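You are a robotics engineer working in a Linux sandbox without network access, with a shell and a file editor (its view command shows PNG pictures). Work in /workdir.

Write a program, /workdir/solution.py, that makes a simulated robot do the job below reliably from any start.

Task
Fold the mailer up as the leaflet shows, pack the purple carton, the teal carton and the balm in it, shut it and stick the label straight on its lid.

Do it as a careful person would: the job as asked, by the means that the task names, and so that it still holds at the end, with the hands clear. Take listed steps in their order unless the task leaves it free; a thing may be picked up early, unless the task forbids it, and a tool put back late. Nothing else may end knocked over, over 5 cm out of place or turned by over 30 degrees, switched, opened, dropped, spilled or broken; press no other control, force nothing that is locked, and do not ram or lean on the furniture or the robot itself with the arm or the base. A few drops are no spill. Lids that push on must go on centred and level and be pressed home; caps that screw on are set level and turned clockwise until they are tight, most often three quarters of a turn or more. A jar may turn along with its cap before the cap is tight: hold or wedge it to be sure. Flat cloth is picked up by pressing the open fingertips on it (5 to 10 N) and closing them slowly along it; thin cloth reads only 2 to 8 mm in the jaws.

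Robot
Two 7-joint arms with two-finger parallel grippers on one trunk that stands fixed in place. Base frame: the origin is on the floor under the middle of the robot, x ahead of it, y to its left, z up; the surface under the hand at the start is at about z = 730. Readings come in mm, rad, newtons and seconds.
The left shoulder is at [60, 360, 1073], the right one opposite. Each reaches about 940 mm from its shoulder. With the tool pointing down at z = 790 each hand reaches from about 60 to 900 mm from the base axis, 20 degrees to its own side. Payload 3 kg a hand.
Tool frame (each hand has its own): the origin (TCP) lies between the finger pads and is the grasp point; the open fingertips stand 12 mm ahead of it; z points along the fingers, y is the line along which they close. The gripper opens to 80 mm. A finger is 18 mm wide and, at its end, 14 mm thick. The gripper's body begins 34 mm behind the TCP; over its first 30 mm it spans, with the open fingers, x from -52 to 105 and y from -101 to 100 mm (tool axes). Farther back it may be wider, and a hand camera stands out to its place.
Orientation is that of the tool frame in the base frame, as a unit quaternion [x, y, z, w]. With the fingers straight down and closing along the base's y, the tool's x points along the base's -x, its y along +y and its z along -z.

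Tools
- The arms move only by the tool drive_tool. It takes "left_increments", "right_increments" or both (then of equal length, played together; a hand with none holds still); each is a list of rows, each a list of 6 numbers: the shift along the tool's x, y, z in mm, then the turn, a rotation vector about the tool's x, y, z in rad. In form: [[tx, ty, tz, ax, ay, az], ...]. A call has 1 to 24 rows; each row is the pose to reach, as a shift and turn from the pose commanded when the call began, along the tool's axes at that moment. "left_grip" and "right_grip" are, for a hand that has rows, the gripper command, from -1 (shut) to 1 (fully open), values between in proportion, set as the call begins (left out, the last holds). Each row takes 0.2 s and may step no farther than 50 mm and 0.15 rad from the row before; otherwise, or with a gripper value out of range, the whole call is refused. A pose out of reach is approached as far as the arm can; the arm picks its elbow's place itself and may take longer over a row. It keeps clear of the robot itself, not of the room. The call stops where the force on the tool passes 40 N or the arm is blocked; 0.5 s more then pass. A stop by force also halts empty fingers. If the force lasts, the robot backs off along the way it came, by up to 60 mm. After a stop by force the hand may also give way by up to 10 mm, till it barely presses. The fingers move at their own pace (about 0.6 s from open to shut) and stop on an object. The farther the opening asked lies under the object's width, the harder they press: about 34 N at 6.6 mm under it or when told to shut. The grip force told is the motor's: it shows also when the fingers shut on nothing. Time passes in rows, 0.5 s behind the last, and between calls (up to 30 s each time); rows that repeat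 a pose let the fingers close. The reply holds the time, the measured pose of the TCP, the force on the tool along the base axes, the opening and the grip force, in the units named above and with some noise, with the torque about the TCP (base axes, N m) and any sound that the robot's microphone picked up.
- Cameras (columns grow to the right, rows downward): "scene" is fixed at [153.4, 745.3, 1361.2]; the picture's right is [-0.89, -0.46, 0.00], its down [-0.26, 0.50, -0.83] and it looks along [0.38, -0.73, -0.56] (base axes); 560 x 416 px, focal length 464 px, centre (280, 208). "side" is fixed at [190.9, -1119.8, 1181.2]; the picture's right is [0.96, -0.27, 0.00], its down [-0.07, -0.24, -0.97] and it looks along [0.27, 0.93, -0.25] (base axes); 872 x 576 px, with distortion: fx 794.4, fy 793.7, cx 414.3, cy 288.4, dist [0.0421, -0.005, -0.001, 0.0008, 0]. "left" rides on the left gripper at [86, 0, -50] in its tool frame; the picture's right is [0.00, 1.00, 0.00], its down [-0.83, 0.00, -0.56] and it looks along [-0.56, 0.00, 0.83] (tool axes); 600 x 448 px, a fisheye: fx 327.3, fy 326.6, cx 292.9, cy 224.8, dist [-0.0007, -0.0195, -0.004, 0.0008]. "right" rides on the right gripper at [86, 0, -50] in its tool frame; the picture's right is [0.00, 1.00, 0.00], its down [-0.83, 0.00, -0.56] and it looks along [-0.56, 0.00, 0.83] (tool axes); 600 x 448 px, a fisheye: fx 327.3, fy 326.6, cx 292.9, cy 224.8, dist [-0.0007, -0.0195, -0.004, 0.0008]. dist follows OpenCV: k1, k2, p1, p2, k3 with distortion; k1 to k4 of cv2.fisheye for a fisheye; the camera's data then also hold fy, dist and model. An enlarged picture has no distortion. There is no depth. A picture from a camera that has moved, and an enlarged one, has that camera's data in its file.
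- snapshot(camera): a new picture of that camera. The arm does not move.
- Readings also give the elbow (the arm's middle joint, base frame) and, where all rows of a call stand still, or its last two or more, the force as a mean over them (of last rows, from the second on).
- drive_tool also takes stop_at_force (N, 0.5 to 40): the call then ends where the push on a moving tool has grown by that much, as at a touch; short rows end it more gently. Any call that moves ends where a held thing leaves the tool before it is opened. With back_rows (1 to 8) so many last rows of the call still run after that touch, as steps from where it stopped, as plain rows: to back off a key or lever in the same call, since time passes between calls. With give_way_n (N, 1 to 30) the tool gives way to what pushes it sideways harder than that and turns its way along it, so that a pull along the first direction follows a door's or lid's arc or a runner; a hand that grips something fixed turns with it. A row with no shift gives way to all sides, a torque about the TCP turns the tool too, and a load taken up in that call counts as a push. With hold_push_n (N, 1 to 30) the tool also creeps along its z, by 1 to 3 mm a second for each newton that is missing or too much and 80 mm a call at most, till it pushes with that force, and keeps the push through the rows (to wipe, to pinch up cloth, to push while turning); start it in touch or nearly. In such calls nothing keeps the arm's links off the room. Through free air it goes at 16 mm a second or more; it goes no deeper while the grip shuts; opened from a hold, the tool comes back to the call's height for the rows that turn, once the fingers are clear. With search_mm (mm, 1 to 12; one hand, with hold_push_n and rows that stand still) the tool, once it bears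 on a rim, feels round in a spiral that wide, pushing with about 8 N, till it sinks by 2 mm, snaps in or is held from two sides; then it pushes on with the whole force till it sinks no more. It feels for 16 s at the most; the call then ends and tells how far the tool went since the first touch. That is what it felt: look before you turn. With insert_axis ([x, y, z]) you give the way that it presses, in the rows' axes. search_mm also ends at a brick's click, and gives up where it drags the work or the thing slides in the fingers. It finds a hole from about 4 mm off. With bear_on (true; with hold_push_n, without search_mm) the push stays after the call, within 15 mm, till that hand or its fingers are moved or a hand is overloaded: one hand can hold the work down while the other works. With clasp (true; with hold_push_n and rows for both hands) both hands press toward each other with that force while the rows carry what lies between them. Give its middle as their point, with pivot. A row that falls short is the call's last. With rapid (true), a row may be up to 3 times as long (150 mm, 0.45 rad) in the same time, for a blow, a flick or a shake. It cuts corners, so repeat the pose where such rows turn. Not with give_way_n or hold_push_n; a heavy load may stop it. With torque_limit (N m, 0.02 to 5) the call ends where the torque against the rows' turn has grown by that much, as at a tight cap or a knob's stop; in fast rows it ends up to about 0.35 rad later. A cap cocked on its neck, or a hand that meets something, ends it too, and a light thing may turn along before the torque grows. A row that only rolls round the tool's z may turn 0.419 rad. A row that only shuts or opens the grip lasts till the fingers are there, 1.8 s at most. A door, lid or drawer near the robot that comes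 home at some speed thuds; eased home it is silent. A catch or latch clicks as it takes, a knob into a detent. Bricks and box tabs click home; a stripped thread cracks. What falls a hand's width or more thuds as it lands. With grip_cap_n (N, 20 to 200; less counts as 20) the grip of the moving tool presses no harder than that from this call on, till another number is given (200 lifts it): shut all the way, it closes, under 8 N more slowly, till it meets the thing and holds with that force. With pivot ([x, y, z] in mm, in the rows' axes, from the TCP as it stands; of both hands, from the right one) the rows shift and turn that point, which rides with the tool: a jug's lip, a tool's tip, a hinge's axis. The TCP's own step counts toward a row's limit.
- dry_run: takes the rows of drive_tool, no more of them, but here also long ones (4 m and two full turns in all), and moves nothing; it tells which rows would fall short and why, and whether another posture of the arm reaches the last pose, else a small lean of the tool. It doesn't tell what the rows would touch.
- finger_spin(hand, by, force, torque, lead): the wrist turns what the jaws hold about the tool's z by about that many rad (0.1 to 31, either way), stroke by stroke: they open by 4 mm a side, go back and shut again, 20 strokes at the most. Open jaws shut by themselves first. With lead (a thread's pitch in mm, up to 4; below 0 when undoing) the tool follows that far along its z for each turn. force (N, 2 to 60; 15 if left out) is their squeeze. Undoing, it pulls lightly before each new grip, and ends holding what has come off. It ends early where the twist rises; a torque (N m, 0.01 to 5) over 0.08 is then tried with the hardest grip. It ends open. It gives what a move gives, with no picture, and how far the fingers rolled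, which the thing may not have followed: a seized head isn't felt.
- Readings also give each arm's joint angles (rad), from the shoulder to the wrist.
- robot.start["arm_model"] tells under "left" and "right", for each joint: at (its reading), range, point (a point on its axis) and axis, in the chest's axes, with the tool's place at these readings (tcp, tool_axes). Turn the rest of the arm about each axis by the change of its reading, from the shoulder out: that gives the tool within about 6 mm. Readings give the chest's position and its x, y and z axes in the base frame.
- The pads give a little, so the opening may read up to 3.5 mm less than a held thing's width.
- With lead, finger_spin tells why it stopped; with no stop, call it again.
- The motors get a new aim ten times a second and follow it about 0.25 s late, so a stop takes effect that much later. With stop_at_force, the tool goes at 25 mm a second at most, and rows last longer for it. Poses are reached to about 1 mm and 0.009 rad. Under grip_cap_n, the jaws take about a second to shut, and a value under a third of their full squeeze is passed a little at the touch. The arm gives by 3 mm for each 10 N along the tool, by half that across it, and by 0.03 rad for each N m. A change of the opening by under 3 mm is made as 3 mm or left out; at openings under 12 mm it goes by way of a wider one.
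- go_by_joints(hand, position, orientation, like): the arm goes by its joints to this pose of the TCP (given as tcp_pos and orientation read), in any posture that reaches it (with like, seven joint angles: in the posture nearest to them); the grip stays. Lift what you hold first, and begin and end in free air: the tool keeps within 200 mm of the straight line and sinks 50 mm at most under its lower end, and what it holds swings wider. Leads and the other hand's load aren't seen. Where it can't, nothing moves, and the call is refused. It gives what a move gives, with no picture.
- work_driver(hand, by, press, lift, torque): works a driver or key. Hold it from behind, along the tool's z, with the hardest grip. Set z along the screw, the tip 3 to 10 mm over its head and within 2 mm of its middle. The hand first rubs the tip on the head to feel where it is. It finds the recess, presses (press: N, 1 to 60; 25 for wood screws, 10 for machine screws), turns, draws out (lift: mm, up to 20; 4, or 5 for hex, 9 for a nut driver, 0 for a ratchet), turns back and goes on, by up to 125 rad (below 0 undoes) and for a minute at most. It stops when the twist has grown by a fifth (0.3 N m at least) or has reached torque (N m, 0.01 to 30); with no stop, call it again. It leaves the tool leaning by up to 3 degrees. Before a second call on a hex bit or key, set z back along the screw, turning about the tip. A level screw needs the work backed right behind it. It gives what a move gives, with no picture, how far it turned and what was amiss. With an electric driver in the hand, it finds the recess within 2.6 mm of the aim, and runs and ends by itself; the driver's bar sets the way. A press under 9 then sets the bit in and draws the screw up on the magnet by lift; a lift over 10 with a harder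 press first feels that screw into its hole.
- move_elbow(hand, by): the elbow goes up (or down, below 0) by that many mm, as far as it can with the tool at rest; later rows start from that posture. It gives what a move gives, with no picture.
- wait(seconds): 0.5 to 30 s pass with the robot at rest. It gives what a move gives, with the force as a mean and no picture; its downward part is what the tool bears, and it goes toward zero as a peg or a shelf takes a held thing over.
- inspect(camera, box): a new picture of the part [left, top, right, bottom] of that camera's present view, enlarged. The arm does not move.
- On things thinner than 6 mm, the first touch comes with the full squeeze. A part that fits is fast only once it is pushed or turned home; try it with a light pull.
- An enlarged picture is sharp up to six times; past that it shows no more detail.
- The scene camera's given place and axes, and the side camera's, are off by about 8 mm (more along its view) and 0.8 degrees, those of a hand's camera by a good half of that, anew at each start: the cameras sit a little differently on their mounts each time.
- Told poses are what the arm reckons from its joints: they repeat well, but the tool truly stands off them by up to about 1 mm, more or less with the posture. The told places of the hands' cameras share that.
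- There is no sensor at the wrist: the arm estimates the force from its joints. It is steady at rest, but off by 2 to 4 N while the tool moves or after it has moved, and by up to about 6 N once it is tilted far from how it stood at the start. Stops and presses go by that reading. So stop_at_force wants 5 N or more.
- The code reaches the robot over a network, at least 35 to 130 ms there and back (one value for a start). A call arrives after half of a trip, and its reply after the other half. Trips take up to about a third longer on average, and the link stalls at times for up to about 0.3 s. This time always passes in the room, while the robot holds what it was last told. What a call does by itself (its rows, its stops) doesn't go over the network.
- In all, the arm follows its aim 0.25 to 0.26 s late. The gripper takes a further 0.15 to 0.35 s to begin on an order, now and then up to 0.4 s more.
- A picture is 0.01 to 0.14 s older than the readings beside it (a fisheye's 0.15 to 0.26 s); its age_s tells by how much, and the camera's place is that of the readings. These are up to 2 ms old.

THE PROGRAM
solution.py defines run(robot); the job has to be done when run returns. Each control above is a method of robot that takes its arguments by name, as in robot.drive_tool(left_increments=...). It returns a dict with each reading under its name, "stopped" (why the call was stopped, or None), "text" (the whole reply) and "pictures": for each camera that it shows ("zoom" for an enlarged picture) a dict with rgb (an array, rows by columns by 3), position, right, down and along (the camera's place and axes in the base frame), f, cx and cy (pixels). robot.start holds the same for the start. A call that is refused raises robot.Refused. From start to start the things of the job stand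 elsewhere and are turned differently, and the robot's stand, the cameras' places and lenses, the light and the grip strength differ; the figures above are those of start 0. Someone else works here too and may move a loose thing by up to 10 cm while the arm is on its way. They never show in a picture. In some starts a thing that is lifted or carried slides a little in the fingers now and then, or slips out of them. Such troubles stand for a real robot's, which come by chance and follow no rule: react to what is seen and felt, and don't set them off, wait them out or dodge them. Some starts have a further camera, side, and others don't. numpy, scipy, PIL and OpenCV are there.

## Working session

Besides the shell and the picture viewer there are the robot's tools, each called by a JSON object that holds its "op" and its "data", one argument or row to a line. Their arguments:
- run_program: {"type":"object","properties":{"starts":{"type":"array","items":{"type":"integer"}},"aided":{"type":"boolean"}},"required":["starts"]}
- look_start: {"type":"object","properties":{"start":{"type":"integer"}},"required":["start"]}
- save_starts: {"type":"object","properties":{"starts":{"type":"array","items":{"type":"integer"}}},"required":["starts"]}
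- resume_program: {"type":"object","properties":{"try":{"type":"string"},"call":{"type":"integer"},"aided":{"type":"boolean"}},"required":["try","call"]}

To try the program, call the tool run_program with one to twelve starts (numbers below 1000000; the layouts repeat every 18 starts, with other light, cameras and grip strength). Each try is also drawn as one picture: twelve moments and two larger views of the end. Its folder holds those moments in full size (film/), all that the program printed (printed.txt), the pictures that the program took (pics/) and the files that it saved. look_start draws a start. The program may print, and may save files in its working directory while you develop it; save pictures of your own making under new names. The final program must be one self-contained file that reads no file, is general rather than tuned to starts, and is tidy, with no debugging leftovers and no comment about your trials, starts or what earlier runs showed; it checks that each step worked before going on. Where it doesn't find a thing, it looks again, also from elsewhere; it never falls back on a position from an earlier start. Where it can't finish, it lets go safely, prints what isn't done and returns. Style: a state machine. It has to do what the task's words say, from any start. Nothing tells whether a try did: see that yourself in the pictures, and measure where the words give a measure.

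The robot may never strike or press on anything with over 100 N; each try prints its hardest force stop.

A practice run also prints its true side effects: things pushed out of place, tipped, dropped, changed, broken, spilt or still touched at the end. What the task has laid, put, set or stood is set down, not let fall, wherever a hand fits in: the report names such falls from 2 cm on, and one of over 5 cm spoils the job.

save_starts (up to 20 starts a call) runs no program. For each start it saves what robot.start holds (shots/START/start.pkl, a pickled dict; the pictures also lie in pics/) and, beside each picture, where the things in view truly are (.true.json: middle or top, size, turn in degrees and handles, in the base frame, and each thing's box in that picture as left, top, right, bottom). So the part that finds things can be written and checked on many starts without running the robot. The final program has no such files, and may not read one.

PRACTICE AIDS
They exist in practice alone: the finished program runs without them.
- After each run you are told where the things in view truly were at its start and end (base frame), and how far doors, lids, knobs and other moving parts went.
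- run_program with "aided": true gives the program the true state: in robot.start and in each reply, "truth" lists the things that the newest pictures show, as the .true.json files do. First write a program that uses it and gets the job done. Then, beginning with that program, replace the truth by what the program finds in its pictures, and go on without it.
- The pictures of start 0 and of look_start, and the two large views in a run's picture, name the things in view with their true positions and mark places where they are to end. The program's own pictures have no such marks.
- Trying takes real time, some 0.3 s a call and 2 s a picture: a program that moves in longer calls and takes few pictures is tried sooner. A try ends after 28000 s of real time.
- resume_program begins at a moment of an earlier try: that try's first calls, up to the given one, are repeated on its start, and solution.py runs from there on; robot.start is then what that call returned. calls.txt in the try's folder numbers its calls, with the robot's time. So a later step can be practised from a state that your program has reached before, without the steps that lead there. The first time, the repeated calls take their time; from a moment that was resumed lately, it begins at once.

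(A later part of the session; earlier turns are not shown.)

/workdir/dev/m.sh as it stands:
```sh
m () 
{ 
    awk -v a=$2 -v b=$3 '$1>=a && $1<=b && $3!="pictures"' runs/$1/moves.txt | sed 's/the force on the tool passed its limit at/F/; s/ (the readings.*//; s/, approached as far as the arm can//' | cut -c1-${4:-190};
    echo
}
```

```bash
cd /workdir && cat src/g_job.py
```

```text
# ------------------------------------------------------------------------------------ the job

TRIES = 6
PEELINGS = 9
AJAR = 10  # the least opening of the lid that shows in the outline of the box


class Job:
    """The state machine. Each state does one step, checks it and names the state that follows."""

    def __init__(self, robot):
        self.robot, self.arms = robot, Arms(robot)
        self.mounts, self.gains = {s: np.zeros(6) for s in HAND}, {}
        self.mailer = self.room = None
        self.heap = self.clearing = None  # where a cloth at the blank lay, and a place for the blank away from it
        self.station = None  # where the mailer has room for the present part of the job
        self.goods, self.in_hand = make_goods(), None
        self.unsure = []  # lists of angles that creases may have had since they were last seen
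        self.views, self.slant = [], 0

    def run(self, state):
        visits, troubled = Counter(), False
        while state:
            visits[state] += 1
            if visits[state] > TRIES:
                self.give_up(state)
                return
            try:
                if troubled:
                    self.recover(visits[state])
                state, troubled = self.step(state), False
            except Trouble as trouble:
                troubled = True
                print(f"{state[0]}: {trouble}")

    def step(self, state):
        return getattr(self, state[0])(*state[1:])

    def release(self):
        """Opens the fingers, unless they carry something, and takes the hands up from the work."""
        arms, paths = self.arms, {}
        for s in sorted(HAND, key=lambda s: -arms.pose(s)[2, 3]):
            if arms.pose(s)[2, 3] < TABLE + 195:
                arms.grip(s, max(30, arms.width(s) + 8))
                clear = drawn_back(arms.aim[s], 50)
                paths[s] = [clear, up(clear, max(0, TABLE + 200 - clear[2, 3]))]
        try:
            arms.move(paths, step=25)
        except Trouble:
            for s, path in paths.items():
                try:
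                    arms.go(s, path[-1], step=25)
                except Trouble:
                    arms.call("move_elbow", hand=HAND[s], by=300)
                    arms.swing(s, self.aside(s))

    def recover(self, attempt):
        """Lets go, looks anew and takes a shifted mailer back; each attempt begins in another posture."""
        self.release()
        self.arms.usual_roll = ROLLS[(attempt - 1) // 2 % len(ROLLS)]
        if self.room:
            self.observe()
        self.arms.usual_roll = ROLLS[0]
        if self.station is not None and not self.arms.carrying and self.opening() > 120:
            if not self.lies_at(self.station, 20, 8):
                self.slide_box(self.station)

    def give_up(self, state):
        try:
            if RIGHT in self.arms.carrying:
                self.put_back()
            self.release()
        except Trouble as trouble:
            print(f"The hands could not be drawn back: {trouble}")
        print(f"Not done: {state[0].replace('_', ' ')}, and the steps after it.")

    @staticmethod
    def require(condition, trouble):
        if not condition:
            raise Trouble(trouble)

    # ------------------------------------------------------------------------------ looking

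    def pictures(self, sides=(LEFT, RIGHT)):
        self.arms.rest()
        hands = {s: (self.arms.pose(s), self.arms.width(s)) for s in HAND}
        pictures = {s: self.robot.snapshot(camera=HAND[s])["pictures"][HAND[s]] for s in sides}
        return [View(picture, s, hands, self.mounts, self.gains) for s, picture in pictures.items()]

    def lookout(self, s, yaw=80, side=200, height=260):
        x, y = moved(self.mailer.pose, [40, 0, 0])[:2]
        return put(downward(-yaw * s), TIP, [np.clip(x, 450, 600), y + s * side, TABLE + height])

    @staticmethod
    def aside(s):
        return frame([480, 560 * s, TABLE + 320], downward(-50 * s))

    def withdraw(self, **where):
        """Takes both hands up and apart, to where they look at the mailer from its sides."""
        arms, paths = self.arms, {}
        for s in sorted(HAND, key=lambda s: -arms.aim[s][2, 3]):
            goal = self.lookout(s, **where)
            if arms.twisted(s, 1.2):
                arms.go(s, arms.over(s, goal)[0])
                arms.swing(s, goal)
            path = arms.over(s, goal)[:-1]
            paths[s] = path[1:] if arms.aim[s][2, 3] > TABLE + 190 else path
        arms.move(paths, 80)
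        for s in HAND:
            if arms.twisted(s, 0.22):
                arms.swing(s, arms.aim[s])

    def stand_by(self, s):
        """Takes a hand out of the other's way."""
        if apart(self.arms.aim[s], self.aside(s))[0] > 20:
            self.arms.go(s, self.arms.over(s, self.aside(s)))

    def slack(self, mailer):
        """How far each crease may be from its last known angle."""
        def lifted(name):
            return any(abs(mailer.angles[crease]) > 4 for crease in lineage(name))

        slack = {name: 6.0 if lifted(name) else 0.7 for name in mailer.angles}
        slack.update({name: 10.0 for choice in self.unsure for name in choice[0]})
        return slack

    def locate(self, views):
        """The best fit of the mailer to some views; where it is not as expected, it is searched for."""
        def refined(guess):
            guess = best_folds(views, guess, self.unsure, self.room.cloth_body())
            return Fit(views, guess, self.slack(guess))

        fit = refined(self.mailer)
        if fit.share < 0.8:
            fit = max(fit, refined(search_mailer(views, self.mailer)), key=lambda f: f.share)
        return fit

    def observe(self):
        """Finds the mailer and its folds anew, from further viewpoints if need be."""
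        self.views = []
        for where in ({}, {"yaw": 40, "side": 170, "height": 330}, {"yaw": 110, "side": 240, "height": 240}):
            self.withdraw(**where)
            self.views = self.views[-2:] + self.pictures()
            fit = self.locate(self.views)
            if fit.share > 0.65 and fit.doubt < 1.5:
                self.mailer, self.unsure = fit.mailer, []
                return
        raise Trouble("the mailer is not found")

    def confirm(self):
        """A last look before the hands touch the mailer: it must still lie where it was seen."""
        arms, known = self.arms, self.mailer.place

        def unmoved(mailer):
            return np.hypot(*(mailer.place - known)[:2]) < 4 and abs(mailer.place[2] - known[2]) < 2.5

        fit = Fit(self.pictures(), self.mailer, self.slack(self.mailer), reaches=(8, 5, 3, 2))
        if sum(fit.expected.values()) < 25 or fit.share > 0.45 and unmoved(fit.mailer):
            return
        poses, widths = dict(arms.aim), dict(arms.aimed_width)
        self.observe()
        self.require(unmoved(self.mailer), "the mailer has been moved")
        arms.both(lambda s: arms.over(s, poses[s]), widths)

    def hover(self, poses, width=None, **options):
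        """Brings hands from above to poses near the mailer, and makes sure that it is still there."""
        self.arms.move({s: self.arms.over(s, pose) for s, pose in poses.items()}, width, **options)
        self.confirm()

    def pinch(self, s):
        self.arms.grip(s, 0)
        self.require(self.arms.width(s) < 14, "the fingers do not close on the board")

    def angle(self, *crease):
        return self.mailer.angles[crease if len(crease) > 1 else crease[0]]

    def expect(self, angles, *choices):
        self.mailer = self.mailer.copy(angles=angles)
        self.unsure += choices

    # ------------------------------------------------------------------------------- states

    def survey(self):
        """Finds the blank, the table's edge and the label, and calibrates the hand cameras."""
        arms, views = self.arms, []
        for x, y, yaw, lean, z in ((400, 185, 0, 14, 360), (520, 200, 80, 0, 290)):
            arms.both(lambda s: frame([x, 90 + s * y, TABLE + z], downward(-yaw * s, lean)), 80)
            views += self.pictures()
        for s in HAND:
            self.mounts[s][:] = 0
        self.mailer = Fit(views, find_blank(views), calibrate=True).mailer
        x, y = moved(self.mailer.pose, [40, 0, 0])[:2]
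        for dx, dy, yaw, z in ((-50, 150, 50, 180), (70, 210, 0, 290)):
            arms.both(lambda s: frame([max(440, x + dx), min(y, 220) + s * dy, TABLE + z], downward(-yaw * s)))
            views += self.pictures()
        fit = Fit(views, self.mailer, calibrate=True, reaches=(10, 7, 5, 3, 3, 2, 2))
        self.require(fit.share > 0.6, "the blank is not found")
        edge = find_table_edge(views)
        self.require(edge, "the table's edge is not found")
        label = find_label(views, Plan(edge, 900, -500, 700, 4))
        self.require(label is not None, "the label is not found")
        self.mailer, self.room = fit.mailer, Room(edge, label)
        self.room.update(views, self.mailer)
        if self.room.cloth_near(self.mailer):
            self.heap = self.room.plan.points[self.room.cloth > 0].mean(0)
            cloth = self.see_cloth()
            if len(cloth.contact):
                self.heap, self.clearing = cloth.middle, self.room.way_out(self.mailer, cloth.contact)
                return ("free_blank", 0)
        return ("slide_to_edge",)

    def see_cloth(self):
        arms = self.arms
        arms.go(LEFT, arms.over(LEFT, frame([*self.heap - (40, 90), TABLE + 330], downward(0, 10))), 80)
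        return Cloth(*self.pictures([LEFT]), self.mailer)

    def free_blank(self, attempt):
        """Slides the blank away from a cloth that touches it."""
        if np.hypot(*(self.mailer.place - self.clearing)[:2]) > 15:
            self.drag([self.clearing])
            self.observe()
        return ("unhook_cloth", attempt)

    def unhook_cloth(self, attempt):
        """If the cloth has come along, one hand holds the blank while the other peels the hem back onto its heap."""
        arms, blank, cloth = self.arms, self.mailer.pose, self.see_cloth()
        if not len(cloth.contact) or attempt == PEELINGS:
            return ("replace_cloth",)
        contact, path = cloth.contact.mean(0), cloth.peeling(LEFT if attempt % 3 == 2 else RIGHT)
        back = unit(self.heap - contact)
        for beyond, z in ((45, 100), (35, 55)):
            path.append(put(path[0][:3, :3], TIP, [*self.heap + beyond * back, TABLE + z]))
        u, v, _ = moved(inv(blank), [*contact - 200 * back, TABLE])
        hold = touching(downward(90, 8, -15), moved(blank, [np.clip(u, -95, 230), np.clip(v, -70, 70), CARD]))
        self.hover({LEFT: up(path[0], 90), RIGHT: up(hold, 90)}, {LEFT: 50, RIGHT: 0})
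        arms.move({LEFT: up(path[0], 25), RIGHT: up(hold, 20)}, step=12)
        arms.go(LEFT, path[0], step=4, stop_at_force=18)
        arms.grip(LEFT, 0)
        arms.go(LEFT, path[1])
        arms.press(RIGHT, hold, 9)
        arms.pull(LEFT, path[2:], 8)
        arms.go(RIGHT, [up(hold, 30), self.lookout(RIGHT)])
        self.drop_cloth()
        self.observe()
        return ("free_blank", attempt + 1)

    def drop_cloth(self):
        """Lets the cloth go; while it clings to a finger, the fingers shut and open again low over its heap."""
        arms = self.arms
        high = up(arms.aim[LEFT], TABLE + 240 - arms.aim[LEFT][2, 3])
        for _ in range(TRIES):
            arms.grip(LEFT, 80)
            arms.go(LEFT, high, step=20)
            if not self.pictures([LEFT])[0].draped(arms.pose(LEFT), arms.width(LEFT)):
                return
            high = frame([*self.heap, high[2, 3]], high[:3, :3])
            arms.go(LEFT, [high, up(high, -120)], step=20)
            arms.grip(LEFT, 0)
        raise Trouble("the cloth clings to a finger")

    def replace_cloth(self):
        """Draws a cloth that has been dragged along back to where it lay."""
        arms = self.arms
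        for _ in range(3):
            cloth = self.see_cloth()
            shift = self.heap - cloth.middle
            if not cloth.patch.any() or np.linalg.norm(shift) < 30:
                break
            start, end = (put(downward(0), TIP, [*place, TABLE + 30])
                          for place in (cloth.middle, self.heap + 10 * unit(shift)))
            arms.go(LEFT, up(start, 50), 50)
            arms.go(LEFT, up(start, -24), step=6, stop_at_force=8)
            arms.grip(LEFT, 0)
            arms.pull(LEFT, [start, end], 14)
            self.drop_cloth()
        self.room.forget_under(cloth)
        self.observe()
        self.room.update(self.views, self.mailer)
        return ("slide_to_edge",)

    def slide_to_edge(self):
        """Slides the blank square to the robot, with its front wall over the table's edge."""
        edge = self.room.edge
        for _ in range(10):
            goal = self.room.best_place("front", x_range=(edge + 80, edge + 110))
            x, y, yaw = self.mailer.place
            overhang = edge - moved(self.mailer.pose, [-LID_HINGE, -42, 0])[0]
            if abs(wrap(yaw)) < 4 and 9 < overhang < 50 and abs(x - goal[0]) < 25 and abs(y - goal[1]) < 20:
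                return ("fold_front",)
            self.drag(self.room.route(self.mailer.place, goal)[1:6])
            self.observe()
            self.room.update(self.views, self.mailer)
        raise Trouble("the blank does not follow the fingers")

    def drag(self, places):
        arms, start = self.arms, self.mailer.place
        across = spin((0, 0, 1), -start[2] - wrap(places[-1][2] - start[2]) / 2)

        def hand(s, place, z):
            return on_table(*place) @ frame([30, 0, 0], across) @ touching(downward(-90 * s, 8), [0, s * 130, z])

        self.hover({s: hand(s, start, 90) for s in HAND}, 0)
        arms.both(lambda s: hand(s, start, 10), step=12)
        arms.both(lambda s: hand(s, start, -2), step=3)
        arms.both(lambda s: [hand(s, place, -2) for place in places], step=8, turn=0.03)
        self.mailer = self.mailer.copy(places[-1])
        arms.both(lambda s: hand(s, places[-1], 60))

    def fold_front(self):
        """One hand holds the blank down; a finger of the other lifts the front wall and overbends it."""
        if self.angle("front") > 76:
            return ("make_room", "lid", "fold_wings")
        if self.angle("front") < 12 and moved(self.mailer.pose, [-LID_HINGE, -42, 0])[0] > self.room.edge - 6:
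            return ("slide_to_edge",)
        arms, box, gap, start = self.arms, self.mailer.pose, 56, max(0, self.angle("front") - 5)
        hold = box @ touching(downward(-90, -5, 22), [39, 55, 2], 80)

        def lift(a, bite=0.0):
            depth, radius = (7, 62.5 - bite) if a <= 78 else (0, np.interp(a, [78, 110], [55.5, 46]))
            place = [-HALF_DEPTH - radius * cos(a) - 1.5 * sin(a), -42, 1.5 + radius * sin(a) - 1.5 * cos(a)]
            return box @ put(downward(90, -12, -15), [0, gap / 2, 12 - depth], place)

        self.hover({LEFT: up(hold, 80), RIGHT: up(lift(start, -8), 80)}, {LEFT: 80, RIGHT: gap})
< truncated lines 325-550 >
...er.pose[:3, :3]
        self.arms.go(s, [frame(axes @ shift) @ clear for shift in ((0, 0, 0), (0, s * 60, 15), (0, s * 170, 110))])

    def seat(self, s, held):
        """Squeezes a rolled wall flat and pushes it down till its tabs click into their slots."""
        arms, box = self.arms, self.mailer.pose

        def wall(z, rock=0):
            return box @ put(downward(0, rock), TIP, [0, s * 94.7, z])

        arms.go(s, [wall(z) for z in (24, 24, 25, 26)], 0)
        for _ in range(5):
            if arms.width(s) < 10.5:
                break
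            arms.go(s, [wall(26, rock) for rock in (4, -4, 0)], turn=0.05)
        arms.go(s, [wall(24)] * 2, grip_cap_n=20)
        for _ in range(3):
            rocking = [arms.aim[s] @ about((0, 1, 0), TIP, a) for a in (0, 0, 0, 0, 0, 0, 2, 4, 2, 0, -2, -4, -2, 0)]
            arms.go(s, rocking, hold_push_n=26)
            arms.aim[s] = up(arms.pose(s), -arms.force(s)[2] / STIFFNESS)
            if "click" in arms.last["text"]:
                break
        arms.go(s, wall(18), step=5, grip_cap_n=200)
        if held:
            self.step_aside(-s)
        arms.grip(s, 26)
        arms.go(s, wall(100))

    def approach(self, good):
        """Looks for one of the goods, brings the hand over it and makes sure that it is still there."""
        arms, plan, y = self.arms, Plan(self.room.edge, 950, -480, 350, 3), self.mailer.place[1] - 310
        for x, yaw in ((680, 0), (680, 120), (560, -50), (720, 60), (480, 30)):
            arms.go(RIGHT, arms.over(RIGHT, frame([x, y, TABLE + 290], downward(yaw))), 80)
            if good.find(*self.pictures([RIGHT]), plan, self.mailer):
                arms.go(RIGHT, arms.over(RIGHT, up(self.grasp(good), 100), TABLE + 170), 42, grip_cap_n=20)
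                if good.shows(*self.pictures([RIGHT]), 8):
                    return
        raise Trouble(f"the {good.name} is not found")

    def packed(self, good):
        """Looks into the box, if need be from a second side, as a top may glare."""
        arms = self.arms
        for yaw, v in ((0, 0), (70, -40)):
            arms.go(RIGHT, arms.over(RIGHT, self.mailer.pose @ put(downward(yaw), TIP, [10, v, 195])), 80)
            if good.share_in(*self.pictures([RIGHT]), self.mailer) > 0.35:
                return True
        return False

    @staticmethod
    def grasp(good):
        return put(downward((good.place[2] + 60) % 180 - 60), TIP, [*good.place[:2], good.top - GRASP_DEPTH])

    def pick(self, number):
        """Takes one of the goods by its sides and lifts it, unless it lies in the box."""
        arms, good = self.arms, self.goods[number]
        self.stand_by(LEFT)
        if good.lifted and self.packed(good):
            return ("pick", number + 1) if good is not self.goods[-1] else ("make_room", "shutting", "crease_tuck")
        self.approach(good)
        grasp = self.grasp(good)
        overlap = overlap_with_box(inv(self.mailer.pose) @ grasp)
        if 0 < overlap < 130:
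            self.slide_box(self.mailer.place + (0, overlap + 10, 0))
            return ("pick", number)
        arms.go(RIGHT, arms.over(RIGHT, up(grasp, 35), TABLE + 100))
        self.require(good.shows(*self.pictures([RIGHT]), 5), f"the {good.name} has been moved")
        arms.go(RIGHT, grasp, step=10)
        arms.grip(RIGHT, 0)
        self.require(abs(arms.width(RIGHT) - good.size[1]) < 6, f"the {good.name} is not in the fingers")
        good.lifted, self.in_hand = True, good
        arms.carrying.add(RIGHT)
        return ("lay_in", number)

    def lay_in(self, number):
        """Carries the held thing round the open lid and sets it down in its berth."""
        arms, good = self.arms, self.goods[number]
        if RIGHT in arms.carrying and arms.width(RIGHT) > 15:
            berth, beside = (self.mailer.pose @ put(downward(0), TIP, place)
                             for place in ([3, good.berth, 23.5], [10, -165, 110]))
            arms.go(RIGHT, arms.over(RIGHT, beside, TABLE + 122) + [up(berth, 87)], step=30)
            self.confirm()
            arms.go(RIGHT, up(berth, 30), step=25)
            arms.go(RIGHT, berth, step=10, stop_at_force=12)
        arms.carrying.clear()
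        arms.grip(RIGHT, 33)
        arms.go(RIGHT, up(arms.aim[RIGHT], 70))
        return ("pick", number)

    def put_back(self):
        arms, grasp = self.arms, self.grasp(self.in_hand)
        arms.go(RIGHT, arms.over(RIGHT, up(grasp, 20)))
        arms.go(RIGHT, grasp, step=10)
        arms.carrying.clear()

    def opening(self):
        return 180 - self.angle("back") - self.angle("lid")

    def hold_box(self, other, width):
        """The right hand pinches the right side wall while the left comes to a pose."""
        arms, hold = self.arms, self.mailer.pose @ put(downward(0, -20), TIP, [-38, -94.7, 40])
        self.hover({RIGHT: drawn_back(hold, 80), LEFT: other}, {RIGHT: 30, LEFT: width}, grip_cap_n=200)
        arms.go(RIGHT, hold, step=15)
        self.pinch(RIGHT)
        arms.go(RIGHT, up(hold, -2))

    def crease_tuck(self):
        """Lifts the lid by its tuck flap, pinches the flap and bends it over."""
        self.observe()
        if self.angle("tuck") > 50:
            return ("shut_lid",)
        arms, box, gap, v = self.arms, self.mailer.pose, 56, 40

        def far(point, lean):
            return box @ lid_finger(point, v, gap / 2, lean)

        def ramp(opening, lean):
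            return far(on_tuck(opening, 0, 56) - 15 * lid_way(90 + lean), lean)

        def pinch(opening, fold):
            return box @ lid_finger(on_tuck(opening, fold, 35, 0), v, 0, opening - fold - 90)

        self.hold_box(far((250, 170), 10), gap)
        arms.go(LEFT, far((250, 100), 25))
        self.expect({"tuck": 71, "lid": -73}, sweep_of("lid", -100, -40), sweep_of("tuck", 0, 90, 15))
        lifting = [ramp(*p) for p in ((183, 28), (170, 30), (160, 34), (150, 38))]
        arms.go(LEFT, [far((248, 45), 28), *lifting, pinch(131, 0)], step=12)
        self.pinch(LEFT)
        arms.go(LEFT, [pinch(*p) for p in ((138, 15), (146, 32), (154, 50), (162, 70))], step=12, turn=0.1)
        self.step_aside(RIGHT, 26)
        arms.go(LEFT, [pinch(*p) for p in ((168, 90), (173, 108), (176, 126))], step=12, turn=0.1)
        arms.wait(3)
        arms.go(LEFT, [pinch(168, 100), pinch(160, 75)], step=12)
        arms.grip(LEFT, 30)
        arms.go(LEFT, drawn_back(arms.aim[LEFT], 50))
        self.observe()
        self.require(self.angle("tuck") > 50, "the tuck flap is not creased")
        return ("shut_lid",)

    def shut_lid(self):
        """Brings the lid over by its tuck flap, steers the flap behind the front wall and presses the lid home."""
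        if self.opening() < 25:
            return ("press_lid", "take_label")
        arms, box = self.arms, self.mailer.pose

        def behind(opening, fold, v=40.0):
            return box @ lid_finger(on_tuck(opening, fold, 44), v, -20 - FINGER)

        def hooked(opening, fold, v, gap=40):
            return box @ lid_finger(on_tuck(opening, fold, 31), v, -gap / 2)

        def astride(opening, fold, on_flap, on_top):
            flap, top = on_tuck(opening, fold, on_flap), on_lid(opening, on_top)
            return box @ lid_finger((flap + top) / 2, 32, 0, -bearing(top - flap)), np.linalg.norm(top - flap)

        def pressing(opening, gap):
            return box @ lid_finger(on_lid(opening, 62), 32, gap / 2)

        opening, fold = self.opening(), self.angle("tuck")
        if opening > 104:
            start = min(opening + 4, 170)
            self.hold_box(up(behind(start, 55), 60), 40)
            arms.go(LEFT, behind(start, 55), step=15)
            path = ((168, 72), (165, 85), (160, 94), (153, 102), (145, 102), (130, 102), (115, 102), (103, 102))
            pushing = [behind(*p) for p in path if p[0] < start]
            arms.go(LEFT, pushing + [hooked(101, 102, 40), hooked(90, 102, 40)], step=10)
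            self.step_aside(RIGHT, 26)
        else:
            start = hooked(opening + 2, fold - 10, 36)
            self.hover({LEFT: up(start, 50), RIGHT: self.lookout(RIGHT, side=280)}, {LEFT: 40})
            arms.go(LEFT, start, step=10)
        self.expect({"lid": 90, "back": 90, "tuck": 89}, sweep_of("lid", -90, 90), sweep_of("tuck", 60, 100))
        path = ((85, 101, 40), (78, 96, 37), (70, 90, 34), (62, 86, 32))
        arms.go(LEFT, [hooked(*p) for p in path if p[0] < opening] or arms.aim[LEFT], step=10)
        stop = box @ put(spin((1, 0, 0), 24) @ downward(180, 38), [-9, 0, 12], [64, -33, 40])
        beside = [frame(box[:3, :3] @ shift) @ stop for shift in ((25, -190, 90), (25, -60, 35), (13, 0, 2))]
        away = box @ frame([110, -270, 230], downward(130))
        arms.swing(RIGHT, away)
        arms.go(RIGHT, beside, 80)
        arms.go(RIGHT, stop, step=5)
        arms.go(LEFT, [hooked(min(60, opening), 96, 32, 44), hooked(min(55, opening), 104, 32, 44)], 44, step=10)
        for shape in ((50, 110, 34, 38), (40, 116, 34, 48), (33, 118, 34, 55), (26, 118, 32, 60), (19, 114, 29, 62)):
            pose, gap = astride(*shape)
            arms.go(LEFT, pose, gap, step=5)
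        arms.go(LEFT, pressing(17, gap + 14), gap + 14, step=5)
        arms.go(LEFT, [pressing(a, 80) for a in (17, 16, 14, 10, 5, 0, -2, -4)], 80, step=4)
        arms.wait(3)
        arms.go(LEFT, pressing(3, 80), step=2)
        arms.go(LEFT, up(arms.aim[LEFT], 120))
        arms.go(RIGHT, beside[::-1] + [away])
        self.observe()
        self.require(self.opening() < AJAR, "the lid does not stay shut")
        return ("take_label",)

    def press_lid(self, *then):
        """Presses a lid home that stands ajar."""
        if self.opening() >= AJAR:
            arms, box = self.arms, self.mailer.pose
            path = [box @ lid_finger(on_lid(a, 25), 40, 0) for a in (self.opening() + 10, 0, -3)]
            self.hover({LEFT: up(path[0], 40)}, 0)
            arms.go(LEFT, path, step=4)
            arms.wait(3)
            arms.go(LEFT, path[::-1], step=4)
            self.expect({"lid": 90, "back": 90}, sweep_of("lid", 40, 90))
            self.observe()
            self.require(self.opening() < AJAR, "the lid does not stay shut")
        return then

    def see_label(self):
        """Finds the label from close above; where it is not there, it is sought from higher up."""
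        arms, close = self.arms, True
        for _ in range(4):
            x, y, yaw = self.room.label
            lookout = put(downward(yaw - 90), TIP, [x + 30, y + 30, TABLE + 210])
            arms.go(LEFT, arms.over(LEFT, lookout if close else frame([60, 60, 110]) @ lookout), 40)
            found = find_label(self.pictures([LEFT]), Plan(x - 200, x + 200, y - 200, y + 200, 3))
            if found is not None:
                self.room.label = found
                if close and math.dist(found[:2], (x, y)) < 25:
                    return on_table(*found, TABLE + LABEL_HEIGHT)
            close = found is not None
        raise Trouble("the label is not found")

    def take_label(self):
        """Pinches the label's free end and peels it off the feeder."""
        arms = self.arms
        self.stand_by(RIGHT)
        arms.swing(RIGHT, frame([-80, -240, 0]) @ self.aside(RIGHT), roll=1.2)  # its shoulder gives the left wrist room
        label = self.see_label()
        for self.slant in (0, 8, 14, 17, 20):
            grasp = label @ label_pinch([-31, 0, 0], self.slant)
            if arms.reaches(LEFT, [frame([-4, -4, z]) @ grasp for z in (70, 0)]):
                break
        arms.go(LEFT, [up(grasp, 70), up(grasp, 35)], 62)
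        arms.go(LEFT, grasp, step=10)
        arms.grip(LEFT, 0, grip_cap_n=20)
        arms.go(LEFT, up(grasp, 70), step=5)
        carried = self.mailer.pose @ label_pinch([*LABEL_BERTH, 200], self.slant)
        arms.go(LEFT, [frame([40, 40, 125]) @ grasp, carried])
        arms.swing(RIGHT, self.aside(RIGHT))
        arms.go(RIGHT, arms.over(RIGHT, self.mailer.pose @ BESIDE_LID))
        _, contrast = fit_rectangle(self.pictures([RIGHT]), self.room.label, LABEL, label[2, 3], overhang=FREE_END)
        self.require(contrast < ON_FEEDER, "the label is still on the feeder")
        arms.carrying.add(LEFT)
        return ("lay_label",)

    def lay_label(self):
        """Lays the label on the lid from its far end on, pins it and draws the fingers out from under it."""
        arms, box, (u, v) = self.arms, self.mailer.pose, LABEL_BERTH
        if LEFT not in arms.carrying:
            return ("press_label",)

        def laying(back, height):
            return box @ label_pinch([u + 45 - back, v + 1, LID_TOP - 0.5 + height + 6.5 * sin(self.slant)], self.slant)

        pin, away = box @ touching(downward(180, 38, -15), [u + 23, v, LID_TOP]), box @ BESIDE_LID
        beside = [frame(box[:3, :3] @ shift) @ pin for shift in ((60, -120, 90), (20, -20, 30))]
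        arms.go(LEFT, arms.over(LEFT, laying(49, 120)))
        arms.go(RIGHT, arms.over(RIGHT, away))
        self.confirm()
        arms.go(LEFT, laying(49, 70))
        arms.go(LEFT, [laying(*p) for p in ((49, 58), (53, 53), (61, 44), (67, 33), (71, 22), (73, 12))], step=5)
        arms.go(RIGHT, beside + [up(pin, 8)], 0)
        arms.go(RIGHT, up(pin, -4), step=3)
        arms.carrying.clear()
        arms.go(LEFT, [laying(73, 12), laying(70, 15), laying(67.5, 17.5)], 16)
        arms.go(LEFT, laying(100, 17.5), step=3)
        arms.go(LEFT, [laying(115, 50), laying(100, 150)], step=20)
        arms.go(RIGHT, [up(pin, 12)] + beside[::-1] + [away])
        self.observe()
        return ("press_label",)

    def stuck_label(self):
        """(x, y, yaw) of the label on the lid, or else of its berth, and whether it shows there."""
        guess = [*moved(self.mailer.pose, [*LABEL_BERTH, 0])[:2], self.mailer.place[2]]
        place, contrast = fit_rectangle(self.views, guess, LABEL, TABLE + LID_TOP, 20, np.arange(-20, 20.5))
        return (place, True) if contrast > ON_LID else (guess, False)

    def press_label(self):
        """Presses the label down all along its length."""
        arms, label = self.arms, on_table(*self.stuck_label()[0])
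        spots = [label @ put(downward(180), TIP, [along, 0, LID_TOP - 0.5]) for along in (36, 18, 0, -18, -37)]
        arms.go(RIGHT, arms.over(RIGHT, up(spots[0], 40)), 18)
        for spot in spots:
            arms.go(RIGHT, [up(spot, 20), up(spot, 8)], step=20)
            arms.go(RIGHT, [up(spot, -4)] * 2, step=4)
            arms.go(RIGHT, up(spot, 20))
        return ("check",)

    def check(self):
        """A last look at the lid and the label."""
        self.observe()
        if self.opening() >= AJAR:
            return ("press_lid", "check")
        place, shows = self.stuck_label()
        if not shows:
            return ("take_label",)
        self.require(abs(wrap(place[2] - self.mailer.place[2])) < 5, "the label is askew")
        return None


def run(robot):
    Job(robot).run(("survey",))
```

```bash
cd /workdir && . dev/m.sh; m 125_start237 535 605 230
```

```text
535 857 shut_lid 732  L[-15 32 111] F[-1 2 6] w47.8
536 858 shut_lid 732  L[-17 32 99] F[0 0 3] w51.7
537 860 shut_lid 732  L[-18 32 90] F[-1 -1 4] w55.9
538 862 shut_lid 732  L[-21 32 81] F[-1 1 5] w60.5
539 862 shut_lid 733  L[-29 32 83] F[3 0 2] w72.6
540 865 shut_lid 734  L[-35 32 64] F[0 1 6] w79.4
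541 869 shut_lid 735 
542 870 shut_lid 736  L[-35 32 68] F[1 0 0] w79.6
543 871 shut_lid 737  L[-35 32 189] F[2 1 0] w79.6
544 875 shut_lid 738  R[109 -270 218] F[2 0 0] w79.7
545 878 withdraw 109  L[41 201 260] F[1 0 1] w79.6 R[39 -200 260] F[2 -3 -1] w79.7
549 883 stand_by 117  R[32 -682 308] F[2 -1 -1] w79.7
550 887 take_label 776  R[-46 -922 308] F[1 -1 -1] w79.7 q[-1.99, 0.1, 1.1, 2.06, -0.1, 1.04, -1.71]
551 891 see_label 763  L[1 -398 210] F[1 0 1] w39.4
554 892 dry left hand would fall short: row 1, 2 (row 1: the arm would meet the other arm; short by 14.0 mm and 0.105 rad; another p
555 892 dry every row is in reach
556 895 take_label 782  L[-63 -426 110] F[3 2 4] w61.5
557 896 take_label 783  L[-63 -426 75] F[2 1 3] w61.5
558 900 take_label 784  L[-65 -426 83] F[-1 8 19] w3.7
559 903 take_label 785  L[-64 -426 145] F[2 0 2] w0.3
560 906 take_label 787  L[0 -11 200] F[2 1 4] w0.3
561 909 take_label 788  R[32 -681 308] F[1 -1 -1] w79.7 q[-0.5, -0.22, 0.06, 2.38, 0.01, 0.99, -1.33]
562 914 take_label 789  R[120 -210 215] F[1 -1 -1] w79.7
565 916 lay_label 806  L[-4 -10 185] F[3 1 3] w0.3
566 918 lay_label 807  R[120 -210 215] F[1 -1 -1] w79.7
570 921 withdraw 109  L[37 200 261] F[1 0 -1] w0.3 R[42 -201 260] F[2 0 1] w79.7
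571 924 withdraw 112  L[38 200 260] F[1 1 2] w0.3 q[0.03, -0.24, 0.06, 2.53, 0.02, 0.85, -1.32]
572 925 withdraw 112  R[42 -201 260] F[2 0 0] w79.7 q[0.08, -0.01, 0.5, 2.27, 0.01, 0.88, -0.83]
576 929 confirm 164  L[-4 -10 185] F[3 1 4] w0.3 R[120 -210 215] F[1 -1 -1] w79.7
577 930 lay_label 809  L[-5 -9 161] F[2 1 3] w0.3 left hand out of reach: row 2 (row 2: joint 6 at its end (1 is at the shoulder); short by 26.0 mm and 0.0 rad)
580 931 release 45  L[-5 -9 161] F[2 1 3] w0.3
581 932 release 49  L[-39 -3 196] F[3 1 2] w0.3
582 933 withdraw 105  L[-39 -3 196] F[3 1 2] w0.3
583 936 withdraw 106  L[38 200 260] F[1 -1 1] w0.3 q[0.03, -0.24, 0.06, 2.53, 0.02, 0.85, -1.32]
584 938 withdraw 109  L[38 200 260] F[1 0 1] w0.3 R[41 -200 260] F[2 -1 -1] w79.7
585 939 withdraw 112  R[41 -200 260] F[2 -1 0] w79.7 q[0.09, -0.01, 0.49, 2.26, 0.01, 0.89, -0.83]
589 943 lay_label 806  L[-4 -10 184] F[2 1 3] w0.3
590 945 lay_label 807  R[120 -210 215] F[0 -1 0] w79.7
594 947 withdraw 105  L[-4 -10 191] F[1 1 2] w0.3
595 950 withdraw 106  L[39 201 260] F[2 -1 1] w0.3 q[0.02, -0.24, 0.07, 2.53, 0.02, 0.85, -1.32]
596 952 withdraw 109  L[39 200 260] F[2 1 1] w0.3 R[42 -200 260] F[0 -1 0] w79.7
597 953 withdraw 112  R[42 -200 260] F[0 -1 0] w79.7 q[0.09, -0.01, 0.48, 2.27, 0.01, 0.88, -0.83]
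601 957 confirm 164  L[-4 -10 184] F[2 2 3] w0.3 R[120 -210 215] F[2 -1 0] w79.7
602 958 lay_label 809  L[-4 -10 160] F[2 1 4] w0.3 left hand out of reach: row 2 (row 2: joint 6 at its end (1 is at the shoulder); short by 26.0 mm and 0.0 rad)
605 958 release 45  L[-4 -10 160] F[2 1 4] w0.3
```

```bash
cd /workdir && cat src/e_arms.py src/f_poses.py
```

```text
# ------------------------------------------------------------------------------------- moving

STIFFNESS = 2.2  # N for each mm that an arm gives
SHOULDER = {s: np.array([60.0, 360.0 * s]) for s in HAND}
ROLLS = (0.25, 0.6, -0.3)  # rolls of the upper arm (rad), the best for keeping the wrists apart first


class Trouble(Exception):
    """A step did not go as planned."""


class Arms:
    """Drives the hands through poses given in the base frame."""

    def __init__(self, robot):
        self.robot, self.last = robot, robot.start
        self.aim = {s: self.pose(s) for s in HAND}
        self.aimed_width = dict.fromkeys(HAND, 80)
        self.carrying, self.usual_roll = set(), ROLLS[0]

    def pose(self, s):
        turn = Rotation.from_quat(self.last[HAND[s] + "_orientation"]).as_matrix()
        return frame(self.last[HAND[s] + "_tcp_pos"], turn)

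    def width(self, s):
        return self.last[HAND[s] + "_gripper_width"]

    def force(self, s):
        return np.array(self.last[HAND[s] + "_ft_force"])

    def call(self, tool, **arguments):
        try:
            self.last = getattr(self.robot, tool)(**arguments)
        except self.robot.Refused as refusal:
            raise Trouble(f"{tool} was refused: {refusal}") from None

    def wait(self, seconds):
        self.call("wait", seconds=seconds)

    def rest(self):
        """Lets the hands come to rest in free air, and takes up any offset from their aims."""
        self.wait(0.5)
        for s in HAND:
            distance, angle = apart(self.aim[s], self.pose(s))
            if distance > 1.8 or angle > 0.015:
                self.aim[s] = self.pose(s)

    def rows(self, paths, step, turn):
        """Cuts the hands' paths into equally many short steps."""
        paths = {s: [path] if isinstance(path, np.ndarray) else list(path) for s, path in paths.items()}
        rows, previous = [], {s: self.aim[s] for s in paths}
        for k in range(max(map(len, paths.values()), default=0)):
            goal = {s: path[min(k, len(path) - 1)] for s, path in paths.items()}
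            gaps = [apart(previous[s], goal[s]) for s in paths]
            n = max(1, *(math.ceil(max(distance / step, angle / turn)) for distance, angle in gaps))
            rows += [{s: between(previous[s], goal[s], i / n) for s in paths} for i in range(1, n + 1)]
            previous = goal
        return rows

    def increments(self, s, poses):
        changes = [inv(self.aim[s]) @ pose for pose in poses]
        return {HAND[s] + "_increments": [[*map(float, c[:3, 3]), *map(float, rotvec(c[:3, :3]))] for c in changes]}

    def reaches(self, s, poses):
        return "fall short" not in self.robot.dry_run(**self.increments(s, poses))["text"]

    def drive(self, rows, widths, options):
        arguments = dict(options)
        for s in rows[0]:
            arguments.update(self.increments(s, [row[s] for row in rows]))
            if widths.get(s) is not None and s not in self.carrying:
                self.aimed_width[s] = widths[s]
                arguments[HAND[s] + "_grip"] = float(np.clip(widths[s] / 40 - 1, -1, 1))
        self.call("drive_tool", **arguments)
        self.aim.update(rows[-1])

    def move(self, paths, width=None, step=40, turn=0.14, retries=2, **options):
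        """Runs one pose or a list of poses for each hand named. An overload is tried again slowly."""
        widths = width if isinstance(width, dict) else dict.fromkeys(paths, width)
        rows = self.rows(paths, step, turn)
        while rows:
            before, batch = dict(self.aim), rows[:24]
            self.drive(batch, widths, options)
            text = self.last["text"]
            if "out of reach" in text:
                self.aim.update({s: self.pose(s) for s in paths if apart(self.aim[s], self.pose(s))[0] > 12})
                raise Trouble("a pose is out of reach")
            if not self.last["stopped"]:
                rows = rows[24:]
                continue
            overload = "force on the tool passed" in text
            if "left the tool" in text:
                self.carrying.clear()
            self.aim.update({s: self.pose(s) for s in (HAND if overload else paths)})
            if "hold_push_n" in options or "stop_at_force" in options:
                return
            row = re.search(r"row (\d+)", text)
            if not overload or not retries or not row:
                raise Trouble(f"the arm was stopped: {self.last['stopped']}")
            retries -= 1
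            for s in HAND:
                if s not in paths and apart(before[s], self.aim[s])[0] > 2:
                    self.move({s: before[s]}, step=4, retries=0)
            done = int(row.group(1))
            self.move(batch[done - 1], widths, step=3, turn=0.05, retries=0, **options)
            rows = rows[done:]

    def go(self, s, path, width=None, **options):
        self.move({s: path}, width, **options)

    def both(self, path_of, width=None, **options):
        self.move({s: path_of(s) for s in HAND}, width, **options)

    def grip(self, s, width, **options):
        self.go(s, self.aim[s], width, **options)

    def press(self, s, touch, depth):
        """Presses the fingertips down, from the pose at which they just touch."""
        inward = unit(SHOULDER[s] - touch[:2, 3])
        self.go(s, up(touch, 6))
        self.go(s, [touch, frame([*(0.3 * depth * inward), -depth]) @ touch], step=3)

    def pull(self, s, path, limit):
        """Follows a path bit by bit, and ends where a force over a limit lasts."""
        for row in self.rows({s: path}, 18, 0.14):
            self.move(row, step=9)
            if np.linalg.norm(self.force(s)) > limit:
                self.wait(1.5)
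                if np.linalg.norm(self.force(s)) > limit:
                    return

    def let_go(self, s, width=30, rise=45):
        self.grip(s, width)
        clear = drawn_back(self.aim[s], 35)
        self.go(s, [clear, up(clear, rise)])

    def over(self, s, pose, height=TABLE + 200):
        """A path to a pose that keeps above the work on its way."""
        start, end = (up(p, max(0, height - p[2, 3])) for p in (self.aim[s], pose))
        middle = between(start, end, 0.5)
        if abs(twist(start) - twist(end)) > 140:
            middle[:3, :3] = downward((twist(start) + twist(end)) / 2)
        return [start, middle, end, pose]

    def swing(self, s, pose, roll=None):
        """Goes to a pose by the joints, with the elbow up and the upper arm at a roll (rad)."""
        roll = self.usual_roll if roll is None else roll
        swivel = -s * math.radians(bearing(pose[:2, 3] - SHOULDER[s]))
        goal = {"hand": HAND[s], "position": [*map(float, pose[:3, 3])],
                "orientation": [*map(float, Rotation.from_matrix(pose[:3, :3]).as_quat())],
                "like": [swivel - roll, 0, roll, 2.3, 0, 0.9, swivel + s * math.radians(twist(pose))]}
        try:
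            self.call("go_by_joints", **goal)
        except Trouble:
            self.go(s, self.over(s, pose))
            self.call("go_by_joints", **goal)
        self.aim[s] = pose if apart(pose, self.pose(s))[0] < 5 else self.pose(s)

    def roll(self, s):
        return self.last[HAND[s] + "_joint angles"][2]

    def twisted(self, s, limit):
        """Whether the upper arm has crept away from its usual roll."""
        return abs(self.roll(s) - self.usual_roll) > limit


# ---------------------------------------------------------------- poses in the mailer's frame

LID_AXIS = np.array([63.0, 64.0])  # (u, z) of the lid's crease once the box stands
LID_TOP, LID_DEPTH = 64.0, TUCK_HINGE - LID_HINGE
GRASP_DEPTH = 11.0  # how far the fingertips reach down the sides of the goods
LABEL_BERTH = (0.0, -19.0)
BESIDE_LID = put(downward(105), TIP, [120, -210, 215])


def wall_frame(end, angle):
    """Carries what is planned on an upright front or back wall to that wall at an angle."""
    return about((0, end, 0), (end * HALF_DEPTH, 0, CARD / 2), 90 - angle)


def front_pinch(s, v, angle, lean=0.0, z=36.0):
    return wall_frame(FRONT, angle) @ put(downward(-90 * s, 0, s * lean), TIP, [-HALF_DEPTH, v, z])


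def lid_frame(back, slope):
    """Carries the flat lid to where it is with the back wall at an angle and itself at a slope."""
    wall = about((0, -1, 0), (HALF_DEPTH, 0, CARD / 2), back)
    return wall @ about((0, -1, 0), (LID_HINGE, 0, CARD / 2), slope - back)


def side_point(outer, fold, distance):
    """(|v|, z) on the outside of the inner side wall, with the double crease folded by `fold`."""
    return ((HALF_WIDTH, CARD / 2) + 62.6 * heading(outer) + 7 * heading(outer + fold / 2)
            + distance * heading(outer + fold) + CARD / 2 * heading(outer + fold - 90))


def lid_way(opening):
    """(u, z) direction of the lid, opened by this angle."""
    return np.array([-cos(opening), sin(opening)])


def on_lid(opening, back_from_tuck):
    """(u, z) on the outside of the lid."""
    return LID_AXIS + (LID_DEPTH - back_from_tuck) * lid_way(opening) + CARD / 2 * lid_way(opening + 90)


def on_tuck(opening, fold, distance, outside=CARD / 2):
    """(u, z) on the tuck flap."""
    crease = LID_AXIS + LID_DEPTH * lid_way(opening)
    return crease + distance * lid_way(opening - fold) + outside * lid_way(opening - fold + 90)


def lid_finger(point, v, offset, lean=0.0):
    """The left hand, closing along u, with the tip of a finger `offset` from its middle at (u, z)."""
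    return put(downward(-90, lean), [0, offset, 12], [point[0], v, point[1]])


def label_pinch(place, slant):
    """Fingers that lean back from a label's end. They turn and shift to the left by `slant` degrees and mm."""
    return put(downward(-90, -45) @ spin((0, 1, 0), -slant), TIP, np.add(place, (0, slant, 0)))


def touching(turn, place, width=0):
    """The pose that has the lowest edge or corner of the fingertips at a place.

    Both fingers pressed flat on the board would chatter, so a hand that presses it leans on one of them.
    """
    corners = np.array([(x, y * (width / 2 + FINGER), 12) for x in (-9, 9) for y in (-1, 1)])
    heights = corners @ turn[2]
    return put(turn, corners[heights < heights.min() + 0.1].mean(0), place)


def overlap_with_box(pose):
    """How far the body of a hand, low on the right of the open box, reaches over its wall or its lid's wing."""
    outlines = rectangle(-31, 31, -102, 102), rectangle(-52, 105, -22, 22)
    u, v, _ = moved(pose, at_height(np.vstack([along_outline(outline, 10)[0] for outline in outlines]), 0)).T
    over = v + np.where(u < HALF_DEPTH, HALF_WIDTH, WING_HINGE) + CARD
    return over[(u > -HALF_DEPTH) & (u < 3 * HALF_DEPTH)].max(initial=0)


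def sweep_of(crease, low, high, step=10):
    return [{crease: float(angle)} for angle in np.arange(low, high + 1, step)]


def back_shapes():
    """What the back wall and the lid may look like: the lid is level or droops."""
    return [{"back": a, "lid": -droop - a} for a in range(0, 91, 9) for droop in (0, 10, 18) if 4 * droop <= a]


def side_shapes(s):
    """What a side wall may look like: flat, leaning, half rolled or locked."""
    shapes = [(outer, 0, 0) for outer in range(0, 81, 10)]
    shapes += [(outer, fold / 2, fold / 2) for outer in (50, 65, 80) for fold in (30, 60, 90, 120)] + [(90, 85, 95)]
    return [dict(zip((("outer", s), ("top", s), ("inner", s)), shape)) for shape in shapes]
```

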